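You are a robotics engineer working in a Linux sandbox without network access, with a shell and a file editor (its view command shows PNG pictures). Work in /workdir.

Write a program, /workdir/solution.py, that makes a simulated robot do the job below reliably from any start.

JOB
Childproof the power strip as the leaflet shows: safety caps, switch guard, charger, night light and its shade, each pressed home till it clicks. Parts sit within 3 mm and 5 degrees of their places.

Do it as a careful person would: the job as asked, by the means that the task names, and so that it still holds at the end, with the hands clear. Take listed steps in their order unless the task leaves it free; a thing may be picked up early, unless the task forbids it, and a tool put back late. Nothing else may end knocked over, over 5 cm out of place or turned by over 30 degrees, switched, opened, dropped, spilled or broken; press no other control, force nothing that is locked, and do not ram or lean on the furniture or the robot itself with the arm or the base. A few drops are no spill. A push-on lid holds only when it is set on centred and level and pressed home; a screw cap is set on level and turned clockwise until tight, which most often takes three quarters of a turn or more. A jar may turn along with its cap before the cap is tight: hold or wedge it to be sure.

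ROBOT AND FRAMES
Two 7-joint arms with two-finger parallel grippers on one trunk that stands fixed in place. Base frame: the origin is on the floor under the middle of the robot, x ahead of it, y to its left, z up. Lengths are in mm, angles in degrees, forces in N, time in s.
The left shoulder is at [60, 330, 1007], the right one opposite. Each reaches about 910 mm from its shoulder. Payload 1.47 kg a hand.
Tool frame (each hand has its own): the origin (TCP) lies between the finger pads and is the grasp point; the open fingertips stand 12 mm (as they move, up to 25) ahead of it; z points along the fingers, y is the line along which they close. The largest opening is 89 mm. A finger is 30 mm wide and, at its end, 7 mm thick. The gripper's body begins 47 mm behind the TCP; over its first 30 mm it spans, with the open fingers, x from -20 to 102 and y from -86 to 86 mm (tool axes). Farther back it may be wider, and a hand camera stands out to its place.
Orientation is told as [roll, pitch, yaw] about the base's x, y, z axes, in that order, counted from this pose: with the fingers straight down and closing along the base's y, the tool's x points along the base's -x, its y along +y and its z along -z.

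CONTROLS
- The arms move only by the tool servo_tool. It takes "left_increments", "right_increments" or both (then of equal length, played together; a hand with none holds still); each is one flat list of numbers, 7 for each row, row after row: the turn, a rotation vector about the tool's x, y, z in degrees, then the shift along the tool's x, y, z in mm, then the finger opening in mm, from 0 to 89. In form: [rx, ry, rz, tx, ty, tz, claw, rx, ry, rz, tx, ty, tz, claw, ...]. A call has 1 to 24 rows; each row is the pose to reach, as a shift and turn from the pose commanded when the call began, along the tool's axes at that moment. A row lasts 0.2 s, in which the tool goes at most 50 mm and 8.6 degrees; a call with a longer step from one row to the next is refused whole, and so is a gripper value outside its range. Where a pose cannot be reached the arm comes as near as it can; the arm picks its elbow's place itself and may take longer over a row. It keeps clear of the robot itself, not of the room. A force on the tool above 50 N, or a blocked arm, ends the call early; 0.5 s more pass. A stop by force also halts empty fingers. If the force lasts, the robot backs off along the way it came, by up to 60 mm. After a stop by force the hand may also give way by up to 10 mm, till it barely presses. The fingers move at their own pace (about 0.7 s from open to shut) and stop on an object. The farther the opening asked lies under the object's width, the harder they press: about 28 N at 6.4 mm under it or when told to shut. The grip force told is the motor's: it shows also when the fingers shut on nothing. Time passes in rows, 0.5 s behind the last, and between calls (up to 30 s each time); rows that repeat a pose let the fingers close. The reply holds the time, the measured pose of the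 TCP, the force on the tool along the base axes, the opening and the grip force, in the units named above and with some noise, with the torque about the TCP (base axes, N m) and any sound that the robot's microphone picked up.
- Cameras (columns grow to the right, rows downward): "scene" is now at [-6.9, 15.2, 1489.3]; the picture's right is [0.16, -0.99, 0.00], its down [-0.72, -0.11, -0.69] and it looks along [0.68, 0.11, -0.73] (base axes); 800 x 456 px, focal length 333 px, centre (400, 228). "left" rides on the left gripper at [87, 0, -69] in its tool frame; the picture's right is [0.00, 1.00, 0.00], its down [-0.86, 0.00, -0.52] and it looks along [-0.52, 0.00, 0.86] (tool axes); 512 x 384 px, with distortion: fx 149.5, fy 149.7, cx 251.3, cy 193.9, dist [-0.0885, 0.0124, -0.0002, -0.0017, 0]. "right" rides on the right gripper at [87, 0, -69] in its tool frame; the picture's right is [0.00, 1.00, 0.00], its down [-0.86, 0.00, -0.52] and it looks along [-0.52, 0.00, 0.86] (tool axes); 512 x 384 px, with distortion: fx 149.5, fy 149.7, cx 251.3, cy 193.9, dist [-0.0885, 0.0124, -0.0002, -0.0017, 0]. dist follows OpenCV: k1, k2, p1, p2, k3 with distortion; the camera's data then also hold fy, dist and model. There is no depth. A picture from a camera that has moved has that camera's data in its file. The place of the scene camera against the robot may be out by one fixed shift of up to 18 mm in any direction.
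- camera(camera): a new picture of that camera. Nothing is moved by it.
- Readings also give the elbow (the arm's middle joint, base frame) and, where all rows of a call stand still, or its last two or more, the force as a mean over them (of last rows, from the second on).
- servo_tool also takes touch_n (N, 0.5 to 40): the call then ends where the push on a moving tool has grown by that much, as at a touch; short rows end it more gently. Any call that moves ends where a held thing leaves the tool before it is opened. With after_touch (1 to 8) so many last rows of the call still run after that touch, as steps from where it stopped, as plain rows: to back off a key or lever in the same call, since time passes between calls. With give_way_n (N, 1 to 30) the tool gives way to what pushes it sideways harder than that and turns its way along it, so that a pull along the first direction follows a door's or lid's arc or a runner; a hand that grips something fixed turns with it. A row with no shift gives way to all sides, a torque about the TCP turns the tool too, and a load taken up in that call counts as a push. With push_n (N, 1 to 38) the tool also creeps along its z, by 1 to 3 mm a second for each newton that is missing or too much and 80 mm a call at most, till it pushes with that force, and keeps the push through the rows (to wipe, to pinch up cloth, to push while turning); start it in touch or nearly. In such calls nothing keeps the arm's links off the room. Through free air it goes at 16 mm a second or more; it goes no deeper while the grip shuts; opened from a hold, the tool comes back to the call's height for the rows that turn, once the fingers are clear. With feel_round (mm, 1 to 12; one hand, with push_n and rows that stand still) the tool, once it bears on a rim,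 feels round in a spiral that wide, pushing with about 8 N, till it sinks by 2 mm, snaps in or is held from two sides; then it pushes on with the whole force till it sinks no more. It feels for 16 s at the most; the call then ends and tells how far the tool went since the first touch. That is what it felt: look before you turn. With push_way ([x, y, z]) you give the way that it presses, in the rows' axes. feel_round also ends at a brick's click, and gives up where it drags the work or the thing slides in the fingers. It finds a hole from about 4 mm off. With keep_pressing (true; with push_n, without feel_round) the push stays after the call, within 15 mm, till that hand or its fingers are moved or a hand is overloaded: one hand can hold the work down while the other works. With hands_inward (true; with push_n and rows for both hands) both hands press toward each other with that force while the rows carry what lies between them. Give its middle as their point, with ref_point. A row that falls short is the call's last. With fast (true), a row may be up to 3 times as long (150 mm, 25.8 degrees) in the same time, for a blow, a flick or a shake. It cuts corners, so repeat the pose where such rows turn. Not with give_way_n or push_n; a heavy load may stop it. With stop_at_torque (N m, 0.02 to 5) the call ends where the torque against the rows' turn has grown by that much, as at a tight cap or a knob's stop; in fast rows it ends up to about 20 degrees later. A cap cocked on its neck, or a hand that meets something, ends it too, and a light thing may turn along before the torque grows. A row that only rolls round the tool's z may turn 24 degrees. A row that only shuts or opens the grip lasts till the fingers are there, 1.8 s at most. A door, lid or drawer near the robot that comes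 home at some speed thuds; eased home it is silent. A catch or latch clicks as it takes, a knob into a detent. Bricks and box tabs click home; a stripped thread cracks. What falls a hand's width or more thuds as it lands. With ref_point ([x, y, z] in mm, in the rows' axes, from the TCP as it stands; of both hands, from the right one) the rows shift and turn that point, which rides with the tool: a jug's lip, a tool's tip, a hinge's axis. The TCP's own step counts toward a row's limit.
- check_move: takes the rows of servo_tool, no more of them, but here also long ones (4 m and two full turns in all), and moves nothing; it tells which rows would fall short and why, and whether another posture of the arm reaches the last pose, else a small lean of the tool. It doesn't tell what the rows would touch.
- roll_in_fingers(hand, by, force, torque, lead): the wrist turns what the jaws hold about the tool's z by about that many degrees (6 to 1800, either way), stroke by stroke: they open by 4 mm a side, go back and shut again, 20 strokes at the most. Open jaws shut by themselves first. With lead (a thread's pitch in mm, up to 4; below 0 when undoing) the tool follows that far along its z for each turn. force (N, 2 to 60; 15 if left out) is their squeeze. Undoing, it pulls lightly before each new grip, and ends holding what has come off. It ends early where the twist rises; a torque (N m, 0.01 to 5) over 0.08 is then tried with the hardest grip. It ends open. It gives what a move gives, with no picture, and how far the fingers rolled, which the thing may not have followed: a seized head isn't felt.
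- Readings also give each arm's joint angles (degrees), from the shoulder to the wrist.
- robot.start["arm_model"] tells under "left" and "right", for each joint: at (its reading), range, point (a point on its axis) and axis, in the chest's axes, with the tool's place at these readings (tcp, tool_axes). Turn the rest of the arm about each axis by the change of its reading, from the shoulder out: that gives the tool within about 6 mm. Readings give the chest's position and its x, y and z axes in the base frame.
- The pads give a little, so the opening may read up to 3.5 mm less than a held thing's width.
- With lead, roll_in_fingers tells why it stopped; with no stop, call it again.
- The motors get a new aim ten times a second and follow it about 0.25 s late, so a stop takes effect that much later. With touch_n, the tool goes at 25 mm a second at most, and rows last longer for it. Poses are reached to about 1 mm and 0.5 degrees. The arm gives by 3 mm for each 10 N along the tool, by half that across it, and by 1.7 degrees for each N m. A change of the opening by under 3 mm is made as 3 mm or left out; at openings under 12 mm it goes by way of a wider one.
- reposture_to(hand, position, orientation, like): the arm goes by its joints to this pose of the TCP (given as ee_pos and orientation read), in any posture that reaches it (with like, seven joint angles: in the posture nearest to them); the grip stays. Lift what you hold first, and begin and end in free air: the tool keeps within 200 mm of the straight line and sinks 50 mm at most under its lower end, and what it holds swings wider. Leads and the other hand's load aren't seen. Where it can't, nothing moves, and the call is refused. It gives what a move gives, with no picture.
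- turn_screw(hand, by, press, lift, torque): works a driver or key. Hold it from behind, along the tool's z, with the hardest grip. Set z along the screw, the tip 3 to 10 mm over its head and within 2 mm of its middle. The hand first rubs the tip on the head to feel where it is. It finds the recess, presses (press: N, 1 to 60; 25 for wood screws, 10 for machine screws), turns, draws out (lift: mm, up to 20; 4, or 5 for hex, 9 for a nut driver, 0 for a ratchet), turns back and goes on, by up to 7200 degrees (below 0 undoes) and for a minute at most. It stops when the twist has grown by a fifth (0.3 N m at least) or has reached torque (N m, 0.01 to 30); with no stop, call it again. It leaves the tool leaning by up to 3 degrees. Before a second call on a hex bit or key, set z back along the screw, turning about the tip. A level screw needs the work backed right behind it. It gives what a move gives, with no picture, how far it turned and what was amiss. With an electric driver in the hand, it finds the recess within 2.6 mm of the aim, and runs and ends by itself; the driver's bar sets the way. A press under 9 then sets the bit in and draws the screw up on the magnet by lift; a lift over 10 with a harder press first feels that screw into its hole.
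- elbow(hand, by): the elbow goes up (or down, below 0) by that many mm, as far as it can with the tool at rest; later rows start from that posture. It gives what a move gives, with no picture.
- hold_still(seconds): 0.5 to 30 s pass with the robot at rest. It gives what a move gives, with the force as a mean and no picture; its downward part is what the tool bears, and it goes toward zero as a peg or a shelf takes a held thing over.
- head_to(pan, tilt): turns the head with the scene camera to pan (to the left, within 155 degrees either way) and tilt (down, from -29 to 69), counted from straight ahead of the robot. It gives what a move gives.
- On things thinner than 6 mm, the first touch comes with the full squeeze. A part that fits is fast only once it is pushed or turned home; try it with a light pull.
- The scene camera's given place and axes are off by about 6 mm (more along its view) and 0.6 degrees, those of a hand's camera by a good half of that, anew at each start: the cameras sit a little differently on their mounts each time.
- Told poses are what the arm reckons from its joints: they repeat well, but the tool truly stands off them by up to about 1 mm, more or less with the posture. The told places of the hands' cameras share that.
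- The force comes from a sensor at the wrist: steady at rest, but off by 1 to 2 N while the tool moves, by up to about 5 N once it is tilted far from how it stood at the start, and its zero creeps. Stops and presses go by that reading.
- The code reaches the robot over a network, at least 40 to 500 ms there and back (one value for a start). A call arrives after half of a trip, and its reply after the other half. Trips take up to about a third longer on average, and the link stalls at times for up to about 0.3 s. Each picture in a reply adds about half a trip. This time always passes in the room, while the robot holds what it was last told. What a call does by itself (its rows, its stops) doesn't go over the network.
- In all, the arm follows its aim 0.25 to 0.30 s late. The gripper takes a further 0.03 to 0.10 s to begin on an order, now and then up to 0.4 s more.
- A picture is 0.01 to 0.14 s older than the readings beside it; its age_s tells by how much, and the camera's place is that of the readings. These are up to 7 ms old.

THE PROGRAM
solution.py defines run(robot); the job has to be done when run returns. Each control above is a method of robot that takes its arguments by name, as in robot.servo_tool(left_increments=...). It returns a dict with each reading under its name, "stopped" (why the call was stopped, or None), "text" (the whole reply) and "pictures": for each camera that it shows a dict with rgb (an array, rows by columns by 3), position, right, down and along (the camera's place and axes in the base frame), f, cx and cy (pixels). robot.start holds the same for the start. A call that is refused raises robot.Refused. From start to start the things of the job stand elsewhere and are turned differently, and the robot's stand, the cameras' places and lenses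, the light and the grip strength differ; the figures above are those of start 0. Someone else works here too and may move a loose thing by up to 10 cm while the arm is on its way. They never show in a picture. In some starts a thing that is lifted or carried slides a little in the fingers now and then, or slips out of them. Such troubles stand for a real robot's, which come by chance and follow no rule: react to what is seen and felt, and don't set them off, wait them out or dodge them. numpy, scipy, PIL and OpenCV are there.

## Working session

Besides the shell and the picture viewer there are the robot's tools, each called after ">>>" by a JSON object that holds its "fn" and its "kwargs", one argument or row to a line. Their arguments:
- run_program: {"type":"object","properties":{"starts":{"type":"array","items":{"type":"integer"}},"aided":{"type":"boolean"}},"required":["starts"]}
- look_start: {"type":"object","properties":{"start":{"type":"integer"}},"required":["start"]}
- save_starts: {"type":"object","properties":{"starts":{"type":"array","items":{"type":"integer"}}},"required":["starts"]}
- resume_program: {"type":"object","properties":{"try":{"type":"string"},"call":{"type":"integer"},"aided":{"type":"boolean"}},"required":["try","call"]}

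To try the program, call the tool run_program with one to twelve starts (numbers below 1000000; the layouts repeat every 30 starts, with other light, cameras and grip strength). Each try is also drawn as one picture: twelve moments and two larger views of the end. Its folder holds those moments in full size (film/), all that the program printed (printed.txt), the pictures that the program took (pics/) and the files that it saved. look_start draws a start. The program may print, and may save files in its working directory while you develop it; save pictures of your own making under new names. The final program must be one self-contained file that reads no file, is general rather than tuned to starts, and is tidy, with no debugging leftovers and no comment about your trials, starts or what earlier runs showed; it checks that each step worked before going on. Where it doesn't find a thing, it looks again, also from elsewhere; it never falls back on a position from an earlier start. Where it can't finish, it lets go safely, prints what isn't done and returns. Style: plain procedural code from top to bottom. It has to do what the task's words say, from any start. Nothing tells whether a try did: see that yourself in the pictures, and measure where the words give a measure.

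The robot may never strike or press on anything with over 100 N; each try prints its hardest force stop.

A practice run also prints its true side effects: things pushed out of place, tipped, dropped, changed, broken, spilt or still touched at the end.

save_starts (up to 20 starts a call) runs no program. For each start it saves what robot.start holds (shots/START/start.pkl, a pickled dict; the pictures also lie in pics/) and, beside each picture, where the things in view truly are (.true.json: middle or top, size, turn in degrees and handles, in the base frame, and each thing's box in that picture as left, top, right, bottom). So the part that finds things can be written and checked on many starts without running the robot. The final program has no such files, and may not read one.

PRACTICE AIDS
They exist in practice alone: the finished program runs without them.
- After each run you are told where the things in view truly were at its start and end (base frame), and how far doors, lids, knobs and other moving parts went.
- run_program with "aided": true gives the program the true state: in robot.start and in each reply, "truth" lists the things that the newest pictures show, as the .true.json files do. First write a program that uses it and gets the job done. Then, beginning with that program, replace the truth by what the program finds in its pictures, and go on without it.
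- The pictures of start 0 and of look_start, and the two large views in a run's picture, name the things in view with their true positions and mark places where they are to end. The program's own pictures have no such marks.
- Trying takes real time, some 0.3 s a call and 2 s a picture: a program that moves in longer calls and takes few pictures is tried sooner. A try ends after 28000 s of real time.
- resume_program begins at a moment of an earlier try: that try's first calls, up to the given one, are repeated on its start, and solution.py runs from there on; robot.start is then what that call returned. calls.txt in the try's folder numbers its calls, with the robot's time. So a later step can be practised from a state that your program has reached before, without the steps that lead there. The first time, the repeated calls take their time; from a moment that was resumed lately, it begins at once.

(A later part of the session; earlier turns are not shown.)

```bash
cd /workdir; ls dev dev/src runs; wc -l dev/src/*; cat dev/build.sh dev/mk.sh; cat dev/src/00_head.py dev/src/10_shapes.py
```

```text
dev:
build.sh
cal0.py
col.py
col2.py
collect.py
dbg.py
e1.py
e2.py
e3.py
ev.py
kin0.py
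last.sh
mk.sh
mos.py
sol.py
src
t.py
t1.py
t10.py
t11.py
t12.py
t13.py
t14.py
t15.py
t16.py
t17.py
t18.py
t19.py
t2.py
t20.py
t3.py
t4.py
t5.py
t6.py
t7.py
t8.py
t9.py
truth.py
tv.py
v0.py
x0.py

dev/src:
00_head.py
10_shapes.py
20_vision.py
30_survey.py
35_parts.py
40_motion.py
50_plan.py
55_look.py
60_actions.py
70_run.py

runs:
002_start1
004_start0
005_start2
006_start2
008_start0
008_start1
008_start13
008_start16
008_start19
008_start21
008_start24
008_start28
008_start3
008_start7
009_start2
010_start2
011_start2
012_start2
013_start2
014_start2
015_start2
016_start2
   56 dev/src/00_head.py
  104 dev/src/10_shapes.py
  242 dev/src/20_vision.py
  128 dev/src/30_survey.py
  125 dev/src/35_parts.py
  228 dev/src/40_motion.py
  184 dev/src/50_plan.py
  156 dev/src/55_look.py
  144 dev/src/60_actions.py
   54 dev/src/70_run.py
 1421 total
#!/bin/bash
cd /workdir; cat dev/src/*.py > dev/sol.py
#!/bin/bash
cd /workdir; bash dev/build.sh; cat dev/sol.py dev/dbg.py > solution.py; python -m pyflakes dev/sol.py 2>/dev/null; python -c "import ast;ast.parse(open('solution.py').read())"
"""Childproof the power strip: caps, switch guard, charger, night light, shade.

The hand cameras survey the table and are calibrated on the strip's outlets.
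Each part is located by fitting its shape to pictures, stood upright in a
board's hole if it lies awkwardly, and then pressed home till it clicks.
Lengths are in mm and angles in degrees; poses are 4 x 4 matrices.
"""
import functools
import itertools

import cv2
import numpy as np
from scipy.spatial import ConvexHull
from scipy.spatial.transform import Rotation

HANDS = ("left", "right")
W = {}  # what is known of the robot and the table during a run


# ---------------------------------------------------------------- geometry

def turn(x=0.0, y=0.0, z=0.0):
    T = np.eye(4)
    T[:3, :3] = cv2.Rodrigues(np.radians(np.array([x, y, z], float)))[0]
    return T


def shift(x=0.0, y=0.0, z=0.0):
    T = np.eye(4)
    T[:3, 3] = x, y, z
    return T


def nudge(v):
    return shift(*v[:3]) @ turn(*v[3:6])


def carry(T, points):
    return np.asarray(points, float) @ T[:3, :3].T + T[:3, 3]


def rotvec(T):
    return Rotation.from_matrix(T[:3, :3]).as_rotvec(degrees=True)


def tilt(T):
    return np.degrees(np.arccos(np.clip(T[2, 2], -1, 1)))


def ramp(value, zero, one):
    return np.clip((value - zero) / (one - zero), 0, 1)


inv, norm = np.linalg.inv, np.linalg.norm
DOWN = turn(y=180)  # the tool's pose at orientation [0, 0, 0]


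# ------------------------------------------------------------------ shapes
# A shape is a list of convex patches: (material, points, normal). Only flat
# marks have a normal. A part's origin is the middle of its body's underside;
# z points away from the pins and y away from the earth pin.

def outline(w, d, r, z, x=0.0, y=0.0):
    a = np.radians(np.arange(4)[:, None] * 90 + np.linspace(0, 90, 5)).ravel()
    corners = np.repeat([[1, 1], [-1, 1], [-1, -1], [1, -1]], 5, 0) * [w / 2 - r, d / 2 - r]
    return np.c_[corners + r * np.c_[np.cos(a), np.sin(a)] + [x, y], np.full(20, float(z))]


def solid(material, w, d, r, z0, z1, edge=0.0, x=0.0, y=0.0):
    rings = [(z0, 0), (z1, 0)]
    if edge:
        rings = [(z0, edge), (z0 + 0.3 * edge, 0.3 * edge), (z0 + edge, 0),
                 (z1 - edge, 0), (z1 - 0.3 * edge, 0.3 * edge), (z1, edge)]
    points = [outline(w - 2 * i, d - 2 * i, max(r - i, 0), z, x, y) for z, i in rings]
    return material, np.unique(np.vstack(points).round(3), axis=0), None


def mark(material, points, normal=(0, 0, 1)):
    return material, np.array(points, float), np.array(normal, float)


def pins(material):
    return [solid(material, 1.5, 6.3, 0, -16, 0, x=x, y=4) for x in (-6.35, 6.35)] + [
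        solid(material, 4.8, 4.8, 2.4, -19.5, 0, y=-8)]


TIPPED = [(90, 0), (-90, 0), (0, 90), (0, -90)]
DOME = [(21.2, 0), (21.2, 14), (20.3, 19.5), (17.9, 24.8), (13.4, 29.2), (7, 32), (0.5, 33)]

# size: the body that is gripped. rests: turns about x and y in which the part
# can lie on a flat top. symmetry: the turn about z that leaves it unchanged.
PARTS = {
    "cap": dict(
        colour="white", size=(34, 36, 11), pins=19.5, symmetry=360,
        shape=[solid("white", 34, 36, 7, 0, 11, 1.5),
               mark("arrow", [(-6.5, -4, 11), (6.5, -4, 11), (0, 8, 11)])] + pins("white"),
        rests=[(-15, 0), (-55, 0), (67, 0), (0, 57), (0, -57), (180, 0)]),
    "guard": dict(
        colour="orange", size=(30, 38, 18), pins=0, symmetry=180,
        shape=[solid("orange", 30, 38, 2.5, 0, 18, 1.5), mark("hollow", outline(23, 31, 0, 0), (0, 0, -1))],
        rests=[(0, 0), (180, 0)] + TIPPED),
    "charger": dict(
        colour="black", size=(38, 40, 42), pins=19.5, symmetry=360,
        shape=[solid("black", 38, 40, 4, 0, 42, 3), mark("print", outline(14, 7, 0, 42, y=-11.5)),
               mark("port", outline(12, 3.5, 0, 42, y=10.5)), mark("port", outline(12, 3.5, 0, 42, y=-0.5))] + pins("pin"),
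        rests=TIPPED + [(180, 0)]),
    "light": dict(
        colour="lamp", size=(42, 44, 24), pins=19.5, symmetry=360,
        shape=[solid("teal", 42, 44, 4, 0, 24, 3),
               mark("dot", carry(shift(0, -22, 12) @ turn(x=90), outline(5, 5, 2.5, 0)), (0, -1, 0)),
               solid("white", 30, 30, 15, 24, 32), solid("pin", 9, 9, 4.5, 32, 39)] + pins("pin"),
        rests=TIPPED + [(-46, 0), (58, 0), (0, 48), (0, -48), (135, 0), (-135, 0), (0, 135), (0, -135), (-15, 0)]),
    "shade": dict(
        colour="yellow", size=(42, 42, 18), pins=0, symmetry=1,
        shape=[("yellow", np.vstack([outline(2 * r, 2 * r, r, z) for r, z in DOME]), None),
               mark("hollow", outline(31, 31, 15.5, 0), (0, 0, -1))],
        rests=[(0, 0), (90, 0), (135, 0), (180, 0)]),
}

# The strip's, boards' and bin's origins are the middle of their tops; the
# leaflet's is the middle of its lower edge.
STRIP_HEIGHT, BOARD_HEIGHT, BIN_HEIGHT = 46, 26, 75
OUTLETS = [(x, y) for y in (-34, 34) for x in (-30, 26, 82)]
SWITCH = (-85, 0)
HOLES = [(-75, 45), (-30, -45), (45, 45)]
STRIP = [solid("grey", 236, 140, 14, -STRIP_HEIGHT, 0)] + [
    mark("plate", outline(42, 42, 7, 0, x, y)) for x, y in OUTLETS] + [
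    solid("grey", 22, 30, 0, 0, 10, x=SWITCH[0])]
BOARD = [solid("wood", 260, 200, 12, -BOARD_HEIGHT, 0), mark("board", outline(260, 200, 12, 0))] + [
    mark("hole", outline(26.5, 26.5, 13.25, 0, x, y)) for x, y in HOLES]
BIN = [solid("neutral", 210, 230, 30, -BIN_HEIGHT, 0)]
LEAFLET = [solid("neutral", 190 - x, 430, 0, 0, min(12 + 1.9 * x, 265), x=93 + x / 2) for x in range(0, 141, 4)]
CAMERA = np.array([87.0, 0, -69])


def tip_reach(opening):
    """How far the fingertips stand ahead of the TCP."""
    return np.interp(opening, [0, 20, 30, 40, 50, 60, 70, 80, 89], [24.6, 25.3, 24.9, 24, 22.9, 21, 18.7, 15.5, 12.4])


def gripper_boxes(opening):
    """The gripper as boxes in the tool frame: (x range, y range, z range)."""
    tip, y = tip_reach(opening), opening / 2
    knuckle = np.interp(opening, [0, 55, 89], [54, 76, 87])
    boxes = [((-22, 22), (-53, 53), (-80, -47)), ((-37, 37), (-53, 53), (-190, -80)),
             ((70, 103), (-14, 14), (-100, -58))]
    for side in (-1, 1):
        for half, inner, outer, back, front in ((15, y, y + 7, 20, 0), (15, y, y + 11, 40, 20),
                                                (15, y, y + 22, 54, 40), (12, y + 4, knuckle, 95, 54)):
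            boxes.append(((-half, half), sorted((side * inner, side * outer)), (tip - back, tip - front)))
    return boxes


def middle(kind, T):
    return carry(T, (0, 0, PARTS[kind]["shape"][0][1][:, 2].max() / 2))


def lowest(kind, T):
    return min(carry(T, points)[:, 2].min() for _, points, _ in PARTS[kind]["shape"])
```

```bash
cd /workdir; cat dev/src/20_vision.py dev/src/30_survey.py
```

```text
# ---------------------------------------------------------------- pictures

def make_view(name, picture, tool=None, opening=0.0):
    told = np.eye(4)
    told[:3] = np.array([picture[k] for k in ("right", "down", "along", "position")]).T
    told[:3, :3] = Rotation.from_matrix(told[:3, :3]).as_matrix()
    view = dict(name=name, told=told, tool=tool, rgb=picture["rgb"].astype(np.float32),
                focal=np.array([picture["f"], picture.get("fy", picture["f"])]),
                centre=np.array([picture["cx"], picture["cy"]]), dist=picture.get("dist", np.zeros(5)))
    view["clear"] = np.ones(view["rgb"].shape[:2], np.uint8)
    if tool is not None:
        for box in gripper_boxes(opening):
            corners = carry(tool, list(itertools.product(*[np.linspace(a, b, 4) for a, b in box])))
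            if box[0][0] < 0 and box[2][0] > -100:
                cv2.fillConvexPoly(view["clear"], cv2.convexHull(project(view, corners).astype(np.int32)), 0)
        view["clear"][300:] = 0
        view["clear"] = cv2.erode(view["clear"], np.ones((5, 5)))
    return view


def eye(view):
    return view["told"] @ W["mount"][view["name"]]


def project(view, points, camera=None):
    camera = eye(view) if camera is None else camera
    local = (points - camera[:3, 3]) @ camera[:3, :3]
    depth = np.maximum(local[..., 2], 0.2 * np.abs(local[..., :2]).max(-1) + 1e-3)
    x, y = local[..., 0] / depth, local[..., 1] / depth
    k1, k2, p1, p2, _ = view["dist"]
    r2 = x * x + y * y
    gain = 1 + k1 * r2 + k2 * r2 * r2
    bent = np.stack([x * gain + 2 * p1 * x * y + p2 * (r2 + 2 * x * x),
                     y * gain + 2 * p2 * x * y + p1 * (r2 + 2 * y * y)], -1)
    return bent * view["focal"] + view["centre"]


def sample(image, pixels, mode=cv2.INTER_LINEAR):
    grid = np.ascontiguousarray(pixels if pixels.ndim == 3 else pixels[None], np.float32)
    values = cv2.remap(image, grid, None, mode)
    return values if pixels.ndim == 3 else values[0]


def table_points(step, z):
    """A grid over the work area; rows run along y and columns along x."""
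    x, y = np.meshgrid(np.arange(AREA[0][0], AREA[0][1], step), np.arange(AREA[1][0], AREA[1][1], step))
    return np.stack([x, y, np.full(x.shape, float(z))], -1)


AREA = ((360, 1100), (-760, 760))


def wood_colour(view):
    pixels = project(view, table_points(10, W["table"])[16:-16, 10:54])
    rgb = sample(view["rgb"], pixels)[sample(view["clear"], pixels, cv2.INTER_NEAREST) > 0]
    r, g, b = rgb.T
    rgb = rgb[(r > 1.05 * g) & (g > 1.15 * b) & (g > 50)]
    return np.median(rgb, 0) if len(rgb) > 20 else np.array([140.0, 115, 70])


def colours(view):
    """For each material, how likely each pixel is to show it (0 to 1)."""
    if "maps" not in view:
        smooth = cv2.GaussianBlur(view["rgb"], (0, 0), 0.7) / W["white"][view["name"]].astype(np.float32)
        r, g, b = np.log(smooth + 5).transpose(2, 0, 1)
        red, blue, light = r - g, b - g, g - np.float32(np.log(wood_colour(view)[1]))
        around = cv2.medianBlur((np.clip(g[::2, ::2], 0, 6) * 40).astype(np.uint8), 15) / np.float32(40)
        dip = cv2.resize(around, g.shape[::-1]) - g
        warm = red - np.interp(blue, [-1.2, -0.8, -0.5, -0.3, -0.1], [0.3, 0.27, 0.22, 0.165, 0.09])
        neutral = ramp((r - b) / np.interp(light, [-0.6, 0.1], [0.5, 0.19]), 1.35, 0.65) * ramp(red, -0.3, -0.15)
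        black = ramp(light, -0.85, -1.25)
        maps = dict(
            white=neutral * ramp(light, -0.9, -0.5), neutral=neutral, black=black * ramp(r - b, 1.8, 1.3),
            teal=ramp(red, -0.1, -0.4), arrow=ramp(red, -0.02, -0.14), port=ramp(b - r, 0.05, 0.25),
            orange=ramp(warm, 0.08, 0.18) * ramp(red, 0.9, 0.75) * ramp(blue, -0.1, -0.25) * (1 - black),
            yellow=ramp(warm, -0.04, -0.09) * ramp(blue, -0.2, -0.35) * ramp(red, -0.02, 0.04) * ramp(light, -0.8, -0.4),
            plate=ramp(g - cv2.GaussianBlur(g, (0, 0), 10), -0.1, 0.1),
            print=cv2.dilate(ramp(cv2.morphologyEx(g, cv2.MORPH_TOPHAT, np.ones((7, 7))), 0.3, 0.7), np.ones((3, 3))),
            dot=cv2.dilate(ramp(cv2.morphologyEx(g, cv2.MORPH_BLACKHAT, np.ones((9, 9))), 0.1, 0.3), np.ones((3, 3))),
            hole=ramp(light, -0.4, -0.9), hollow=ramp(dip, 0.1, 0.4))
        maps["print"] *= 1 - cv2.dilate(maps["port"], np.ones((5, 5)))
        maps["lamp"] = np.maximum(maps["teal"], maps["white"] * cv2.dilate(maps["teal"], np.ones((25, 25))))
        maps["metal"] = np.maximum.reduce([neutral, maps["black"], maps["teal"], maps["orange"], maps["yellow"]])
        maps["wood"] = 1 - maps["metal"]
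        sharp = [abs(m - cv2.medianBlur((m.clip(0, 6) * 40).astype(np.uint8), 15) / np.float32(40)) for m in (g, r - b)]
        maps["pin"] = np.maximum(maps["metal"], ramp(np.maximum(*sharp), 0.08, 0.25))
        maps["pale"] = ramp(r - b - light, 1.0, 0.2) * maps["wood"]
        maps["spot"] = np.maximum(maps["metal"], maps["hole"])
        view["maps"] = {k: m.astype(np.float32) for k, m in maps.items()}
    return view["maps"]


def evidence(views, material, points):
    """The views' evidence for a material at a grid of points, from -1 to 1."""
    total, weight = 0, 1e-4
    for view in views:
        pixels = project(view, points)
        seen = sample(view["clear"], pixels, cv2.INTER_NEAREST) * (200 / norm(points - eye(view)[:3, 3], axis=2)) ** 3
        if "level" in view:
            seen *= sample(view["level"], pixels / 2, cv2.INTER_NEAREST) <= np.maximum(points[..., 2], W["table"])
        total = total + seen * (2 * sample(colours(view)[material], pixels) - 1)
        weight = weight + seen
    return (total / weight).astype(np.float32)


def plan_view(views, material, z, step):
    return evidence(views, material, table_points(step, z))


# ----------------------------------------------------------- shape fitting

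def paint(view, things, corner, size):
    """Which patch shows at each pixel of a window. Things are (shape, pose), far ones first."""
    camera = eye(view)
    ids, drawn = np.zeros(size[::-1], np.uint8), [None]
    for number, (shape, T) in enumerate(things):
        spot = (camera[:3, 3] - T[:3, 3]) @ T[:3, :3]
        order, gap = [], 0
        for index, (_, points, normal) in enumerate(shape):
            if normal is None:
                gap = max(points[:, 2].min() - spot[2], spot[2] - points[:, 2].max())
            if normal is None or normal @ (spot - points[0]) > 0.15 * norm(spot - points[0]):
                order.append((-gap, index))
        for _, index in sorted(order):
            material, points, normal = shape[index]
            pixels = project(view, carry(T, points), camera)
            hull = cv2.convexHull(pixels.astype(np.float32), returnPoints=False)[:, 0]
            inset = pixels[hull] - 0.5 * np.sign(pixels[hull] - pixels[hull].mean(0)) - corner
            cv2.fillConvexPoly(ids, (inset * 16).round().astype(np.int32), len(drawn), shift=4)
            drawn.append((number, material, points[hull], pixels[hull], normal is not None))
    return ids, drawn


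def window(view, shape, T, margin):
    pixels = project(view, carry(T, np.vstack([points for _, points, _ in shape])))
    limit = np.array(view["clear"].shape[::-1])
    low = np.clip(pixels.min(0) - margin, 0, limit - 2).astype(int)
    high = np.clip(pixels.max(0) + margin, low + 2, limit).astype(int)
    return low, high - low


def find_edges(view, shape, T, reach, in_front=()):
    """Points on the shape's visible outlines, their normals and the pixels where the picture has them."""
    corner, size = window(view, shape, T, 6)
    ids, drawn = paint(view, [(shape, T), *in_front], corner, size)
    maps, steps = colours(view), np.arange(-reach - 2.5, reach + 2.6, 0.5)
    materials = np.array([""] + [d[1] if d[0] == 0 else "other" for d in drawn[1:]])
    found, expected = [(np.zeros((0, 3)), np.zeros((0, 2)), np.zeros((0, 2)))], 0
    for number, material, corners, hull, _ in drawn[1:]:
        if number or material in ("wood", "grey", "pin", "print", "port", "dot", "hollow"):
            continue
        sides = np.roll(hull, -1, 0) - hull
        length = np.r_[0, np.cumsum(norm(sides, axis=1))]
        if not 12 < length[-1] < 3000:
            continue
        along = np.arange(0.5, length[-1], max(2, length[-1] / 70))
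        k = np.searchsorted(length, along) - 1
        ways = (np.roll(corners, -1, 0) - corners)[k]
        points = corners[k] + ways * ((along - length[k]) / (length[k + 1] - length[k]))[:, None]
        pixels = project(view, carry(T, points))
        way = project(view, carry(T, points + 0.01 * ways)) - pixels
        normals = np.c_[way[:, 1], -way[:, 0]] / (norm(way, axis=1)[:, None] + 1e-9)
        inner, outer = (materials[sample(ids, pixels + s * normals - corner, cv2.INTER_NEAREST)] for s in (-1.5, 2))
        usable = (inner == material) & (outer != material) & (outer != "other")
        usable &= sample(view["clear"], pixels + 2 * normals, cv2.INTER_NEAREST) > 0
        if not usable.any():
            continue
        points, pixels, normals = points[usable], pixels[usable], normals[usable]
        lines = pixels[:, None] + steps[:, None] * normals[:, None]
        profile = cv2.blur(sample(view["rgb"], lines, cv2.INTER_CUBIC), (2, 1))
        linear = np.abs(profile) ** 2.2 / (2.2 * profile.mean((1, 2), keepdims=True).clip(1) ** 1.2)
        slope = norm(linear[:, 7:-4] - linear[:, 4:-7], axis=2)
        fits = np.exp(-0.5 * (steps[5:-6] / reach) ** 2) * np.ones_like(slope)
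        if material != "board":
            inside = sample(maps[material], lines)
            fits *= np.maximum(inside[:, 1:-10] - inside[:, 10:-1], 0) + 0.02
        peaks = (slope[:, 1:-1] >= slope[:, :-2]) & (slope[:, 1:-1] >= slope[:, 2:])
        merit = peaks * np.sqrt(slope[:, 1:-1]) * fits[:, 1:-1]
        row, k = np.arange(len(points)), merit.argmax(1) + 1
        a, b, c = slope[row, k - 1], slope[row, k], slope[row, k + 1]
        offset = steps[5 + k] + 0.25 * (a - c) / np.minimum(a - 2 * b + c, -1e-6)
        good = (merit.max(1) > 0.5) & (b > 9)
        found.append((points[good], normals[good], (pixels + offset[:, None] * normals)[good]))
        expected += len(points)
    return [np.vstack(column) for column in zip(*found)] + [expected]


def edge_errors(view, edges, T, camera=None):
    points, normals, pixels, _ = edges
    return ((project(view, carry(T, points), camera) - pixels) * normals).sum(1)


def settle(errors, start, give, scale):
    """Robust least squares; each value may leave zero by about its give."""
    values, free = np.array(start, float), np.flatnonzero(give)
    for _ in range(3):
        now = errors(values)
        slopes = np.array([(errors(values + 0.01 * np.eye(len(values))[i]) - now) / 0.01 for i in free]).T
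        weights = 1 / (1 + (now / scale) ** 2)
        spring = 1 / np.asarray(give, float)[free] ** 2
        values[free] -= np.linalg.solve(slopes.T * weights @ slopes + np.diag(spring),
                                        slopes.T * weights @ now + spring * values[free])
    return values


def fit(views, shape, T, give, axes=None, reaches=(6, 3, 2), in_front=()):
    """Move a pose onto the pictures' edges. Returns it and the share of its outline that was found.

    give limits the shifts and turns along the given axes (the base's if none are given).
    """
    pivot = np.eye(4) if axes is None else axes.copy()
    pivot[:3, 3] = carry(T, shape[0][1].mean(0))
    local, values = inv(pivot) @ T, np.zeros(6)
    for reach in reaches:
        edges = [find_edges(view, shape, pivot @ nudge(values) @ local, reach, in_front) for view in views]

        def errors(v):
            return np.concatenate([edge_errors(view, e, pivot @ nudge(v) @ local) for view, e in zip(views, edges)])
        values = settle(errors, values, give, reach / 4)
    return pivot @ nudge(values) @ local, (np.abs(errors(values)) < 1).sum() / max(sum(e[3] for e in edges), 20)


MARK_WEIGHT = dict(arrow=3, dot=8, print=2, port=1, hollow=0.5, pin=1)


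def likeness(views, kind, T):
    """How well the colours bear out a part's pose: (a sum over its pixels, that sum's share of the most)."""
    shape, total, area = PARTS[kind]["shape"], 0.0, 1e-6
    for view in views:
        (x, y), (w, h) = window(view, shape, T, 1)
        ids, drawn = paint(view, [(shape, T)], (x, y), (w, h))
        ids *= view["clear"][y:y + h, x:x + w]
        for index, (_, material, _, _, flat) in enumerate(drawn[1:], 1):
            covered = ids == index
            votes = 2 * colours(view)[material][y:y + h, x:x + w][covered] - 1
            total += MARK_WEIGHT.get(material, 1) * votes.sum()
            if flat:
                total += (2 * colours(view)["metal"][y:y + h, x:x + w][covered] - 1).sum()
            area += len(votes)
    return total, total / area


# ------------------------------------------------------ the table's layout

def match(layers, z, step, angles, allowed=None):
    """The best place on the level z for a flat pattern.

    Layers are (plan view, patches); patches are (outline, weight), later ones on top.
    """
    half = int(max(np.abs(points[:, :2]).max() for _, patches in layers for points, _ in patches) * 1.42 / step)
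    best = (-np.inf, None)
    for angle in angles:
        score = 0
        for plan, patches in layers:
            kernel = np.zeros((2 * half + 1, 2 * half + 1), np.float32)
            for points, weight in patches:
                corners = carry(turn(z=angle), points)[:, :2] / step + half
                cv2.fillConvexPoly(kernel, (corners * 16).astype(np.int32), weight, shift=4)
            score = score + cv2.filter2D(plan, -1, kernel / np.abs(kernel).sum(), borderType=cv2.BORDER_CONSTANT)
        score = np.where(True if allowed is None else allowed, score / len(layers), -1)
        row, column = np.unravel_index(score.argmax(), score.shape)
        if score.max() > best[0]:
            best = score.max(), shift(AREA[0][0] + column * step, AREA[1][0] + row * step, z) @ turn(z=angle)
    return best


def find_strip(views):
    z = W["table"] + STRIP_HEIGHT
    plates = [(outline(176, 130, 0, 0, x=26), -1)] + [(points, 1) for _, points, _ in STRIP[1:7]]
    body = [(outline(276, 180, 30, 0), 1), (outline(236, 140, 14, 0), -0.5)]
    return match([(plan_view(views, "plate", z, 4), plates), (plan_view(views, "wood", z, 4), body)],
                 z, 4, range(0, 360, 5))


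def balance(name, views):
    """Take a camera's white from the outlets' plates."""
    spots = carry(W["strip"], [(x + a, y + b, 0) for x, y in OUTLETS for a in (-14, 14) for b in (-12, 0, 12)])
    tints = []
    for view in views:
        pixels = project(view, spots)
        rgb = sample(view["rgb"], pixels)[sample(view["clear"], pixels, cv2.INTER_NEAREST) > 0]
        tints += list(rgb / (rgb[:, 1:2] + 1e-3))
        view.pop("maps", None)
    W["white"][name] = np.median(tints, 0)


def calibrate(views):
    """Find the strip's pose and how the cameras really sit from the outlets' edges."""
    names = sorted({view["name"] for view in views})
    strip, values = W["strip"], np.zeros(6 + 6 * len(names))
    give = [20, 20, 1, 0, 0, 10] + [4, 4, 4, 0.5, 0.5, 0.5] * len(names)

    def unpack(v):
        W["strip"] = strip @ nudge(v)
        for index, name in enumerate(names, 1):
            W["mount"][name] = nudge(v[6 * index:])

    def errors(v):
        unpack(v)
        return np.concatenate([edge_errors(view, e, W["strip"]) for view, e in zip(views, edges)])

    edges = []
    for view in views:
        alone = fit([view], STRIP, strip, (8, 8, 8, 0, 0, 4), reaches=(7, 4, 2))[0]
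        edges.append(find_edges(view, STRIP, alone, 2))
    for scale in (5, 1, 0.4):
        values = settle(errors, values, give, scale)
    return (np.abs(errors(values)) < 0.7).mean()


def find_boards(views):
    z, boards = W["table"] + BOARD_HEIGHT, []
    rim = [(outline(292, 232, 28, 0), -1), (outline(260, 200, 12, 0), 1), (outline(228, 168, 0, 0), 0)]
    holes = [(outline(240, 180, 0, 0), -0.03)] + [(outline(22, 22, 11, 0, x, y), 1) for x, y in HOLES]
    layers = [(plan_view(views, "pale", z, 4), rim), (plan_view(views, "spot", z, 4), holes)]
    places = table_points(4, z)
    for _ in range(2):
        allowed = np.all([norm(places - T[:3, 3], axis=2) > 165 for T in boards + [W["strip"]]], 0)
        score, T = match(layers, z, 4, range(0, 360, 3), allowed)
        near = sorted(views, key=lambda view: norm(eye(view)[:3, 3] - T[:3, 3]))[:5]
        if score > 0.3:
            boards.append(fit(near, BOARD, T, (8, 8, 0, 0, 0, 3), reaches=(4, 2, 2))[0])
    return boards


def find_bin(views):
    z = W["table"] + BIN_HEIGHT
    inside = [(outline(260, 280, 50, 0), -1), (outline(210, 230, 30, 0), 0.5)]
    rim = [(outline(210, 230, 30, 0), 1), (outline(180, 200, 15, 0), 0), (outline(110, 130, 0, 0), -0.7)]
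    score, T = match([(plan_view(views, "metal", z, 5), inside), (plan_view(views, "neutral", z, 5), rim)],
                     z, 5, range(0, 180, 5))
    near = sorted(views, key=lambda view: norm(eye(view)[:3, 3] - T[:3, 3]))[:4]
    fits = [fit(near, BIN, T @ turn(z=a), (20, 20, 0, 0, 0, 8), reaches=(12, 8, 4, 2)) for a in (0, 90)]
    return [(BIN, max(fits, key=lambda found: found[1])[0])] if score > 0.3 else []


def find_leaflet(views):
    foot = [(outline(50, 480, 0, 0), -1), (outline(25, 420, 0, 0, x=12.5), 1)]
    score, T = match([(plan_view(views, "neutral", W["table"] + 2, 5), foot)], W["table"], 5, range(-60, 61, 2))
    return [(LEAFLET, T)] if score > 0.5 else []


def find_top(views):
    """Where there is table, as a map like the relief."""
    wood = np.uint8(plan_view(views, "wood", W["table"], 2) > 0.5)
    _, pieces, sizes, _ = cv2.connectedComponentsWithStats(cv2.morphologyEx(wood, cv2.MORPH_OPEN, np.ones((17, 17))))
    hull = cv2.convexHull(cv2.findNonZero(np.uint8((pieces > 0) & (sizes[pieces, 4] > 5000))))
    return cv2.fillConvexPoly(np.zeros_like(wood), hull, 1)


def cells(points):
    return (points[..., :2] - [AREA[0][0], AREA[1][0]]) / 2


def relief(parts=()):
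    """A height map of the table with its furniture and the given parts."""
    heights = np.full(table_points(2, 0).shape[:2], W["table"], np.float32)
    things = [(STRIP, W["strip"])] * (W["strip"] is not None) + [(BOARD, T) for T in W["boards"]] + W["others"]
    things += [(PARTS[part["kind"]]["shape"], part["pose"]) for part in parts]
    patches = [carry(T, points) for shape, T in things for _, points, normal in shape if normal is None]
    for points in sorted(patches, key=lambda points: points[:, 2].max()):
        hull = cv2.convexHull((cells(points) * 16).astype(np.int32))
        cv2.fillConvexPoly(heights, hull, float(points[:, 2].max()), shift=4)
    return heights


def height_at(heights, points):
    column, row = np.moveaxis(cells(np.asarray(points)).round().astype(int), -1, 0)
    return heights[np.clip(row, 0, len(heights) - 1), np.clip(column, 0, heights.shape[1] - 1)]
```

```bash
cd /workdir; cat dev/src/35_parts.py dev/src/40_motion.py
```

```text
# ----------------------------------------------------------- finding parts

def patch_of_table(centre, half, step, z):
    x, y = np.meshgrid(*[np.arange(c - half, c + half + 0.1, step) for c in centre[:2]])
    return np.stack([x, y, np.full(x.shape, float(z))], -1)


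def backdrop(view):
    """For each pixel, the point of the table or its furniture that would show there."""
    if "backdrop" not in view:
        camera, (fx, fy), (cx, cy) = eye(view), view["focal"], view["centre"]
        pixels = np.dstack(np.meshgrid(np.arange(0.5, 512, 2), np.arange(0.5, 384, 2)))
        flat = cv2.undistortPoints(pixels.reshape(-1, 1, 2), np.array([[fx, 0, cx], [0, fy, cy], [0, 0, 1]]),
                                   np.array(view["dist"], float)).reshape(pixels.shape)
        rays = np.dstack([flat, np.ones(flat.shape[:2])]) @ camera[:3, :3].T
        rays /= np.maximum(-rays[..., 2:], 0.05)
        hits = camera[:3, 3] + rays * (camera[2, 3] - W["table"])
        for z in W["table"] + np.array([13, BOARD_HEIGHT, 36, STRIP_HEIGHT, 60, BIN_HEIGHT, 110, 150, 190]):
            points = camera[:3, 3] + rays * max(camera[2, 3] - z, 0)
            hits = np.where(height_at(W["ground"], points)[..., None] > z - 0.5, points, hits)
        view["backdrop"] = hits
    return view["backdrop"]


def focus(view, point=None):
    """A view in which look-alikes don't count, without the pixels where something hides the point."""
    def full_size(mask):
        return cv2.dilate(cv2.resize(mask.astype(np.uint8), (512, 384), interpolation=cv2.INTER_NEAREST), np.ones((3, 3)))

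    hits, maps, clear = backdrop(view), dict(colours(view)), view["clear"]
    rise = height_at(W["ground"], hits) - W["table"]
    local = carry(inv(W["strip"]), hits)
    strip = (abs(local[..., 0]) < 120) & (abs(local[..., 1]) < 72)
    foreign = ~strip & (rise > 1) & (abs(rise - BOARD_HEIGHT) > 0.5) | (height_at(W["top"], hits) == 0)
    if point is not None:
        level, towards = height_at(W["ground"], point), (eye(view)[:3, 3] - point)[:2]
        in_front = (hits[..., 2] > level + 5) & ((hits - point)[..., :2] @ towards > 10 * norm(towards))
        clear = clear & ~full_size(in_front)
    for materials, mask in ((("white", "black", "pin"), foreign | strip), (("orange", "yellow", "lamp"), foreign)):
        ceiling = 1 - np.float32(0.5) * full_size(mask)
        maps.update({material: np.minimum(maps[material], ceiling) for material in materials})
    return dict(view, maps=maps, clear=clear, level=(hits[..., 2] - 1).astype(np.float32))


def resting(kind, rest, yaw, spot, level):
    """The pose of a part whose middle is over a spot and which lies on a level."""
    T = turn(z=yaw) @ turn(*rest)
    return shift(*(spot[:2] - middle(kind, T)[:2]), level - lowest(kind, T)) @ T


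def guesses(views, kind, point):
    """Poses in which a part might rest about a point, each moved onto the part's colour."""
    part, found = PARTS[kind], []
    levels = np.unique(height_at(W["ground"], patch_of_table(point, 12, 12, 0)))
    options = [(rest, level) for rest in part["rests"] for level in levels[levels < W["table"] + 50]]
    if part["pins"]:
        options += [((0, 0), z - part["pins"]) for z in levels if W["table"] < z < W["table"] + 50]
    for rest, level in options:
        z = middle(kind, resting(kind, rest, 0, point, level))[2]
        spots = patch_of_table(point, 60, 2, z)
        votes = cv2.GaussianBlur(evidence(views, part["colour"], spots), (0, 0), 5)[15:-15, 15:-15]
        spot = spots[15:-15, 15:-15].reshape(-1, 3)[votes.argmax()]
        found += [resting(kind, rest, yaw, spot, level)
                  for yaw in range(0, part["symmetry"] if rest[0] % 180 == rest[1] == 0 else 360, 15)]
    return found


def apart(kind, A, B):
    """How far two poses of a part are turned from each other, in degrees."""
    if kind == "shade":
        return tilt(inv(A) @ B)
    return min(norm(rotvec(inv(A) @ B @ turn(z=a))) for a in range(0, 360, PARTS[kind]["symmetry"]))


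def recognise(views, kind, poses):
    """The best of these poses once fitted: (pose, quality up to 1, its lead over those turned otherwise)."""
    def refine(T, give):
        T, share = fit(views, PARTS[kind]["shape"], T, give)
        total, fraction = likeness(views, kind, T)
        return total + 0.2 * abs(total) * (share - 1), T, share, fraction

    chosen = []
    for T in sorted(poses, key=lambda T: -likeness(views, kind, T)[0]):
        if len(chosen) < 14 and all(apart(kind, T, other) > 25 or abs(T[2, 3] - other[2, 3]) > 8 for other in chosen):
            chosen.append(T)
    fits = sorted((refine(T, (8, 8, 0.5, 0, 0, 10)) for T in chosen), key=lambda found: -found[0])
    if fits[0][2] < 0.8:
        leaning = [refine(found[1], (8, 8, 8, 12, 12, 10)) for found in fits[:5]]
        if max(leaning, key=lambda found: found[0])[2] > fits[0][2] + 0.15:
            fits = sorted(leaning + fits, key=lambda found: -found[0])
    score, T, share, fraction = fits[0]
    rivals = [found[0] for found in fits if apart(kind, T, found[1]) > 45]
    return T, min(share, fraction), score - max(rivals, default=0)


def nearest(views, point, count):
    """The views nearest to a point that show it."""
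    seeing = [view for view in views if sample(view["clear"], project(view, point[None]), cv2.INTER_NEAREST)[0]]
    return sorted(seeing, key=lambda view: norm(eye(view)[:3, 3] - point))[:count]


def find_parts(views, kind, count, allowed=True):
    """The likeliest parts of a kind that these views show and that aren't known yet."""
    points, votes, wide = table_points(4, 0), -1, [focus(view) for view in views]
    ground = height_at(W["ground"], points)
    for rise in (6, 19):
        points[..., 2] = ground + rise
        votes = np.maximum(votes, cv2.GaussianBlur(evidence(wide, PARTS[kind]["colour"], points), (0, 0), 2))
    votes[(ground > W["table"] + 60) | (height_at(W["top"], points) == 0) | ~np.array(allowed)] = -1
    for part in W["parts"]:
        votes[norm((points - middle(part["kind"], part["pose"]))[..., :2], axis=2) < 28] = -1
    found = []
    while len(found) < count + 2 and votes.max() > 0.05:
        point, vote = points.reshape(-1, 3)[votes.argmax()], votes.max()
        votes[norm((points - point)[..., :2], axis=2) < 32] = -1
        near = [focus(view, point) for view in nearest(views, point, 4)]
        if near:
            T, quality, _ = recognise(near, kind, guesses(near, kind, point))
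            found.append(dict(kind=kind, pose=T, quality=quality + vote / 2, seat=None))
    parts = []
    for part in sorted(found, key=lambda part: -part["quality"]):
        if part["quality"] > 0.25 and all(norm(part["pose"][:3, 3] - p["pose"][:3, 3]) > 25 for p in parts + W["parts"]):
            parts.append(part)
    return parts[:count]

# ---------------------------------------------------------------- the arms

SHOULDER = dict(left=np.array([60.0, 330, 1007]), right=np.array([60.0, -330, 1007]))
UPPER_ARM, FOREARM, WRIST = np.array([[52.5, 0, 293], [-77.5, 0, 342.5], [-76, 0, 246.8]])
JOINT_RANGE = np.array([[-175, -116, -175, -3, -175, -95, -175], [175, 118, 175, 181, 175, 178, 175]])
JOINT_SIGNS = dict(left=np.array([-1, 1, -1, 1, -1, 1, -1]), right=np.ones(7))
FLANGE = np.diag([-1.0, -1, 1])


def swings(axis, radians):
    """Rotation matrices about y (axis 1) or z (axis 2)."""
    a, b = (axis + 1) % 3, (axis + 2) % 3
    R = np.tile(np.eye(3), (len(radians), 1, 1))
    R[:, a, a] = R[:, b, b] = np.cos(radians)
    R[:, b, a], R[:, a, b] = np.sin(radians), -np.sin(radians)
    return R


def arm_shape(hand, joints):
    """Elbows, wrists and tool poses for rows of joint angles."""
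    turns = [swings(2 - i % 2, q) for i, q in enumerate(np.radians(joints * JOINT_SIGNS[hand]).T)]
    frames = list(itertools.accumulate(turns, np.matmul))
    elbows = SHOULDER[hand] + frames[2] @ UPPER_ARM
    wrists = elbows + frames[3] @ FOREARM
    tools = np.tile(np.eye(4), (len(joints), 1, 1))
    tools[:, :3, :3], tools[:, :3, 3] = frames[6] @ FLANGE, wrists + frames[5] @ WRIST
    return elbows, wrists, tools


def postures(hand, T):
    """Rows of joint angles that put the tool at a pose, for a range of the last joint's angles."""
    q7 = np.radians(np.arange(-165, 166, 3.0))
    hand_axes = T[:3, :3] @ FLANGE @ swings(2, -q7)
    to_wrist = T[:3, 3] - hand_axes @ WRIST - SHOULDER[hand]
    span = norm(to_wrist, axis=1)
    bend = (span ** 2 - UPPER_ARM @ UPPER_ARM - FOREARM @ FOREARM) / (2 * norm(UPPER_ARM) * norm(FOREARM))
    q4 = np.arccos(bend.clip(-1, 1)) + np.arctan(UPPER_ARM[0] / UPPER_ARM[2]) - np.arctan(FOREARM[0] / FOREARM[2])
    chord = UPPER_ARM + swings(1, q4) @ FOREARM
    slant, ahead = np.arctan2(chord[:, 0], chord[:, 2]), to_wrist / span[:, None]
    side = (ahead * hand_axes[:, :, 1]).sum(1, keepdims=True)
    across = hand_axes[:, :, 1] - side * ahead
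    swivel = -side / np.tan(q4 - slant)[:, None] / (norm(across, axis=1, keepdims=True) + 1e-9)
    across /= norm(across, axis=1, keepdims=True) + 1e-9
    valid, found = (abs(bend) < 1) & (abs(swivel[:, 0]) <= 1), [np.zeros((0, 7))]
    for way in (1, -1) if valid.any() else ():
        out = swivel * across + way * np.sqrt(1 - swivel.clip(-1, 1) ** 2) * np.cross(ahead, across)
        upper = np.stack([out, np.cross(ahead, out), ahead], -1) @ swings(1, -slant)
        rest = np.swapaxes(upper @ swings(1, q4), 1, 2) @ hand_axes
        q5, q6 = np.arctan2(-rest[:, 0, 1], rest[:, 1, 1]), np.arctan2(-rest[:, 2, 0], rest[:, 2, 2])
        for s in (1, -1):
            q1, q3 = np.arctan2(s * upper[:, 1, 2], s * upper[:, 0, 2]), np.arctan2(s * upper[:, 2, 1], -s * upper[:, 2, 0])
            found.append(np.c_[q1, s * np.arccos(upper[:, 2, 2].clip(-1, 1)), q3, q4, q5, q6, q7][valid])
    joints = np.degrees(np.vstack(found)) * JOINT_SIGNS[hand]
    return joints[((joints > JOINT_RANGE[0] + 8) & (joints < JOINT_RANGE[1] - 8)).all(1)]


def arm_is_clear(elbows, wrists):
    points = np.array([wrists, (2 * wrists + elbows) / 3, elbows])
    return (points[..., 2] > height_at(W["bulk"], points) + 60).all(0)


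def posture(hand, T, near=None):
    """The easiest posture for a pose of the tool: (its awkwardness, joint angles), or (inf, None)."""
    joints = postures(hand, T)
    if not len(joints):
        return np.inf, None
    elbows, wrists, _ = arm_shape(hand, joints)
    easy = SHOULDER[hand] + [0, 150 * np.sign(SHOULDER[hand][1]), 260]
    costs = norm(elbows - easy, axis=1) / 100 + ((joints / [90, 200, 90, 1e3, 110, 200, 140]) ** 2).sum(1)
    if near is not None:
        costs += abs(joints - near).max(1) / 100
    costs[~arm_is_clear(elbows, wrists)] = np.inf
    return costs.min(), joints[costs.argmin()] if costs.min() < np.inf else None


def outward(hand, point):
    way = (point - SHOULDER[hand]) * [1, 1, 0]
    return way / norm(way)


@functools.cache
def gripper_points(opening):
    points = []
    for box in gripper_boxes(opening) + [((-45, 45), (-45, 45), (-290, -190))]:
        spacing = 6 if box[2][0] > -50 else 14 if box[2][0] > -150 else 30
        points += itertools.product(*[np.linspace(a, b, int((b - a) / spacing) + 2) for a, b in box])
    return np.array(points)


def clearance(heights, tools, points):
    """How high above a relief the lowest of the tool's points is, for each of its poses."""
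    placed = points @ np.swapaxes(tools[..., :3, :3], -1, -2) + tools[..., None, :3, 3]
    return (placed[..., 2] - height_at(heights, placed)).min(-1)


def widened(heights, by):
    return cv2.dilate(heights, cv2.getStructuringElement(cv2.MORPH_ELLIPSE, (by + 1, by + 1)))


# ------------------------------------------------------------------ moving

def reading(hand, name):
    return np.array(W["readings"][f"{hand}_{name}"], float)


def tool_pose(hand):
    T = shift(*reading(hand, "ee_pos"))
    T[:3, :3] = Rotation.from_euler("xyz", reading(hand, "orientation"), degrees=True).as_matrix()
    return T @ DOWN


def take_note(hand, reply, aim):
    """Keep a reply's readings. True if the move ran to its end."""
    W["readings"].update(reply)
    W["clicks"] += "snap" in str(reply.get("heard"))
    W["aim"][hand] = tool_pose(hand) if reply["stopped"] else aim
    return not reply["stopped"]


def move(hand, T, step=40.0, **options):
    """Servo the tool straight to a pose. True if nothing stopped it."""
    way = inv(W["aim"][hand]) @ T
    full = np.r_[rotvec(way), way[:3, 3]]
    count = int(max(norm(full[:3]) / 8, norm(full[3:]) / step)) + 1
    rows = [np.r_[full * (i + 1) / count, W["opening"][hand]] for i in range(min(count, 24))]
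    reply = W["robot"].servo_tool(**{f"{hand}_increments": np.ravel(rows).tolist()}, **options)
    finished = take_note(hand, reply, W["aim"][hand] @ shift(*rows[-1][3:6]) @ turn(*rows[-1][:3]))
    return move(hand, T, step, **options) if finished and count > 24 else finished


def glide(hand, T):
    """Move through free air, once more if the move is cut short."""
    return move(hand, T) or move(hand, T)


def grip(hand, opening):
    if opening != W["opening"][hand]:
        W["opening"][hand] = float(opening)
        glide(hand, W["aim"][hand])


def raised(T, height):
    return shift(z=height) @ T


def swing_is_clear(hand, start, end):
    """Whether the hand, what it holds and the arm keep off the table's things between two postures."""
    elbows, wrists, tools = arm_shape(hand, np.linspace(start, end, 25))
    points = gripper_points(round(float(reading(hand, "grip_width"))))
    if W["held"]:
        shape = PARTS[W["held"]["kind"]]["shape"]
        points = np.vstack([points] + [carry(inv(W["held"]["grasp"]), patch[1]) for patch in shape])
    room = clearance(widened(relief(W["parts"]), 8), tools, points)
    return room.min() > min(20, room[0] - 2, room[-1] - 2) and arm_is_clear(elbows, wrists)[3:-3].all()


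def swing(hand, T):
    """Go to a pose by the joints, rising at either end as far as is needed. False if there is no clear way."""
    def lifted(pose, height):
        return shift(*(-0.3 * height * outward(hand, pose[:3, 3]))) @ raised(pose, height)

    now = reading(hand, "joint angles")
    for before, after in sorted(itertools.product((0, 50, 110), repeat=2), key=sum):
        first, last = lifted(W["aim"][hand], before), lifted(T, after)
        risen = postures(hand, first) if before else now[None]
        end = posture(hand, last, now)[1]
        if len(risen) and end is not None and swing_is_clear(hand, risen[norm(risen - now, axis=1).argmin()], end):
            if before:
                glide(hand, first)
            angles = Rotation.from_matrix((last @ DOWN)[:3, :3]).as_euler("xyz", degrees=True)
            try:
                reply = W["robot"].reposture_to(hand=hand, position=last[:3, 3].tolist(),
                                                orientation=angles.tolist(), like=end.tolist())
            except W["robot"].Refused:
                return False
            return take_note(hand, reply, last) and (not after or glide(hand, T))
    return False


def rest_pose(hand):
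    return shift(330, 520 * np.sign(SHOULDER[hand][1]), 1000) @ turn(z=180) @ DOWN


def park(hand):
    if norm(W["aim"][hand] - rest_pose(hand)) > 1 and not swing(hand, rest_pose(hand)):
        glide(hand, shift(*(-60 * outward(hand, W["aim"][hand][:3, 3]))) @ raised(W["aim"][hand], 100))
        swing(hand, rest_pose(hand))


def travel(hand, T):
    """Take a hand to a pose in free air, with the other one out of the way. True if it got there."""
    park(HANDS[1 - HANDS.index(hand)])
    if not swing(hand, T):
        park(hand)
        swing(hand, T)
    return norm(tool_pose(hand)[:3, 3] - T[:3, 3]) < 5


def lower(hand, T, force=4, step=2.5):
    """Move down to a pose gently, ending at a touch. Returns how far above it the tool is."""
    move(hand, T, step, touch_n=force)
    return tool_pose(hand)[2, 3] - T[2, 3]


def feel_in(hand, radius, force):
    """Feel round for the way in and push down."""
    way = W["aim"][hand][:3, :3].T @ [0, 0, -1]
    reply = W["robot"].servo_tool(**{f"{hand}_increments": [0, 0, 0, 0, 0, 0, W["opening"][hand]] * 15},
                                  push_n=force, push_way=way.tolist(), feel_round=radius)
    take_note(hand, reply, None)
    W["aim"][hand] = tool_pose(hand)


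def press(hand, zero, limit, floor):
    """Push straight down, yielding sideways, until a click, a force or a height is reached; then ease off."""
    clicks, force = W["clicks"], reading(hand, "force") - zero
    for _ in range(25):
        if W["clicks"] > clicks or force[2] > limit - 1.5 or tool_pose(hand)[2, 3] < floor:
            break
        depth = np.clip((limit - force[2]) / 2.5, 1, 3)
        aside = np.clip(0.25 * force, -2, 2) - 0.2 * depth * outward(hand, W["aim"][hand][:3, 3]) * (force[2] > 3)
        if not move(hand, shift(aside[0], aside[1], -depth) @ W["aim"][hand]):
            break
        force = reading(hand, "force") - zero
    deepest = tool_pose(hand)
    move(hand, deepest, step=8)
    return deepest[2, 3]
```

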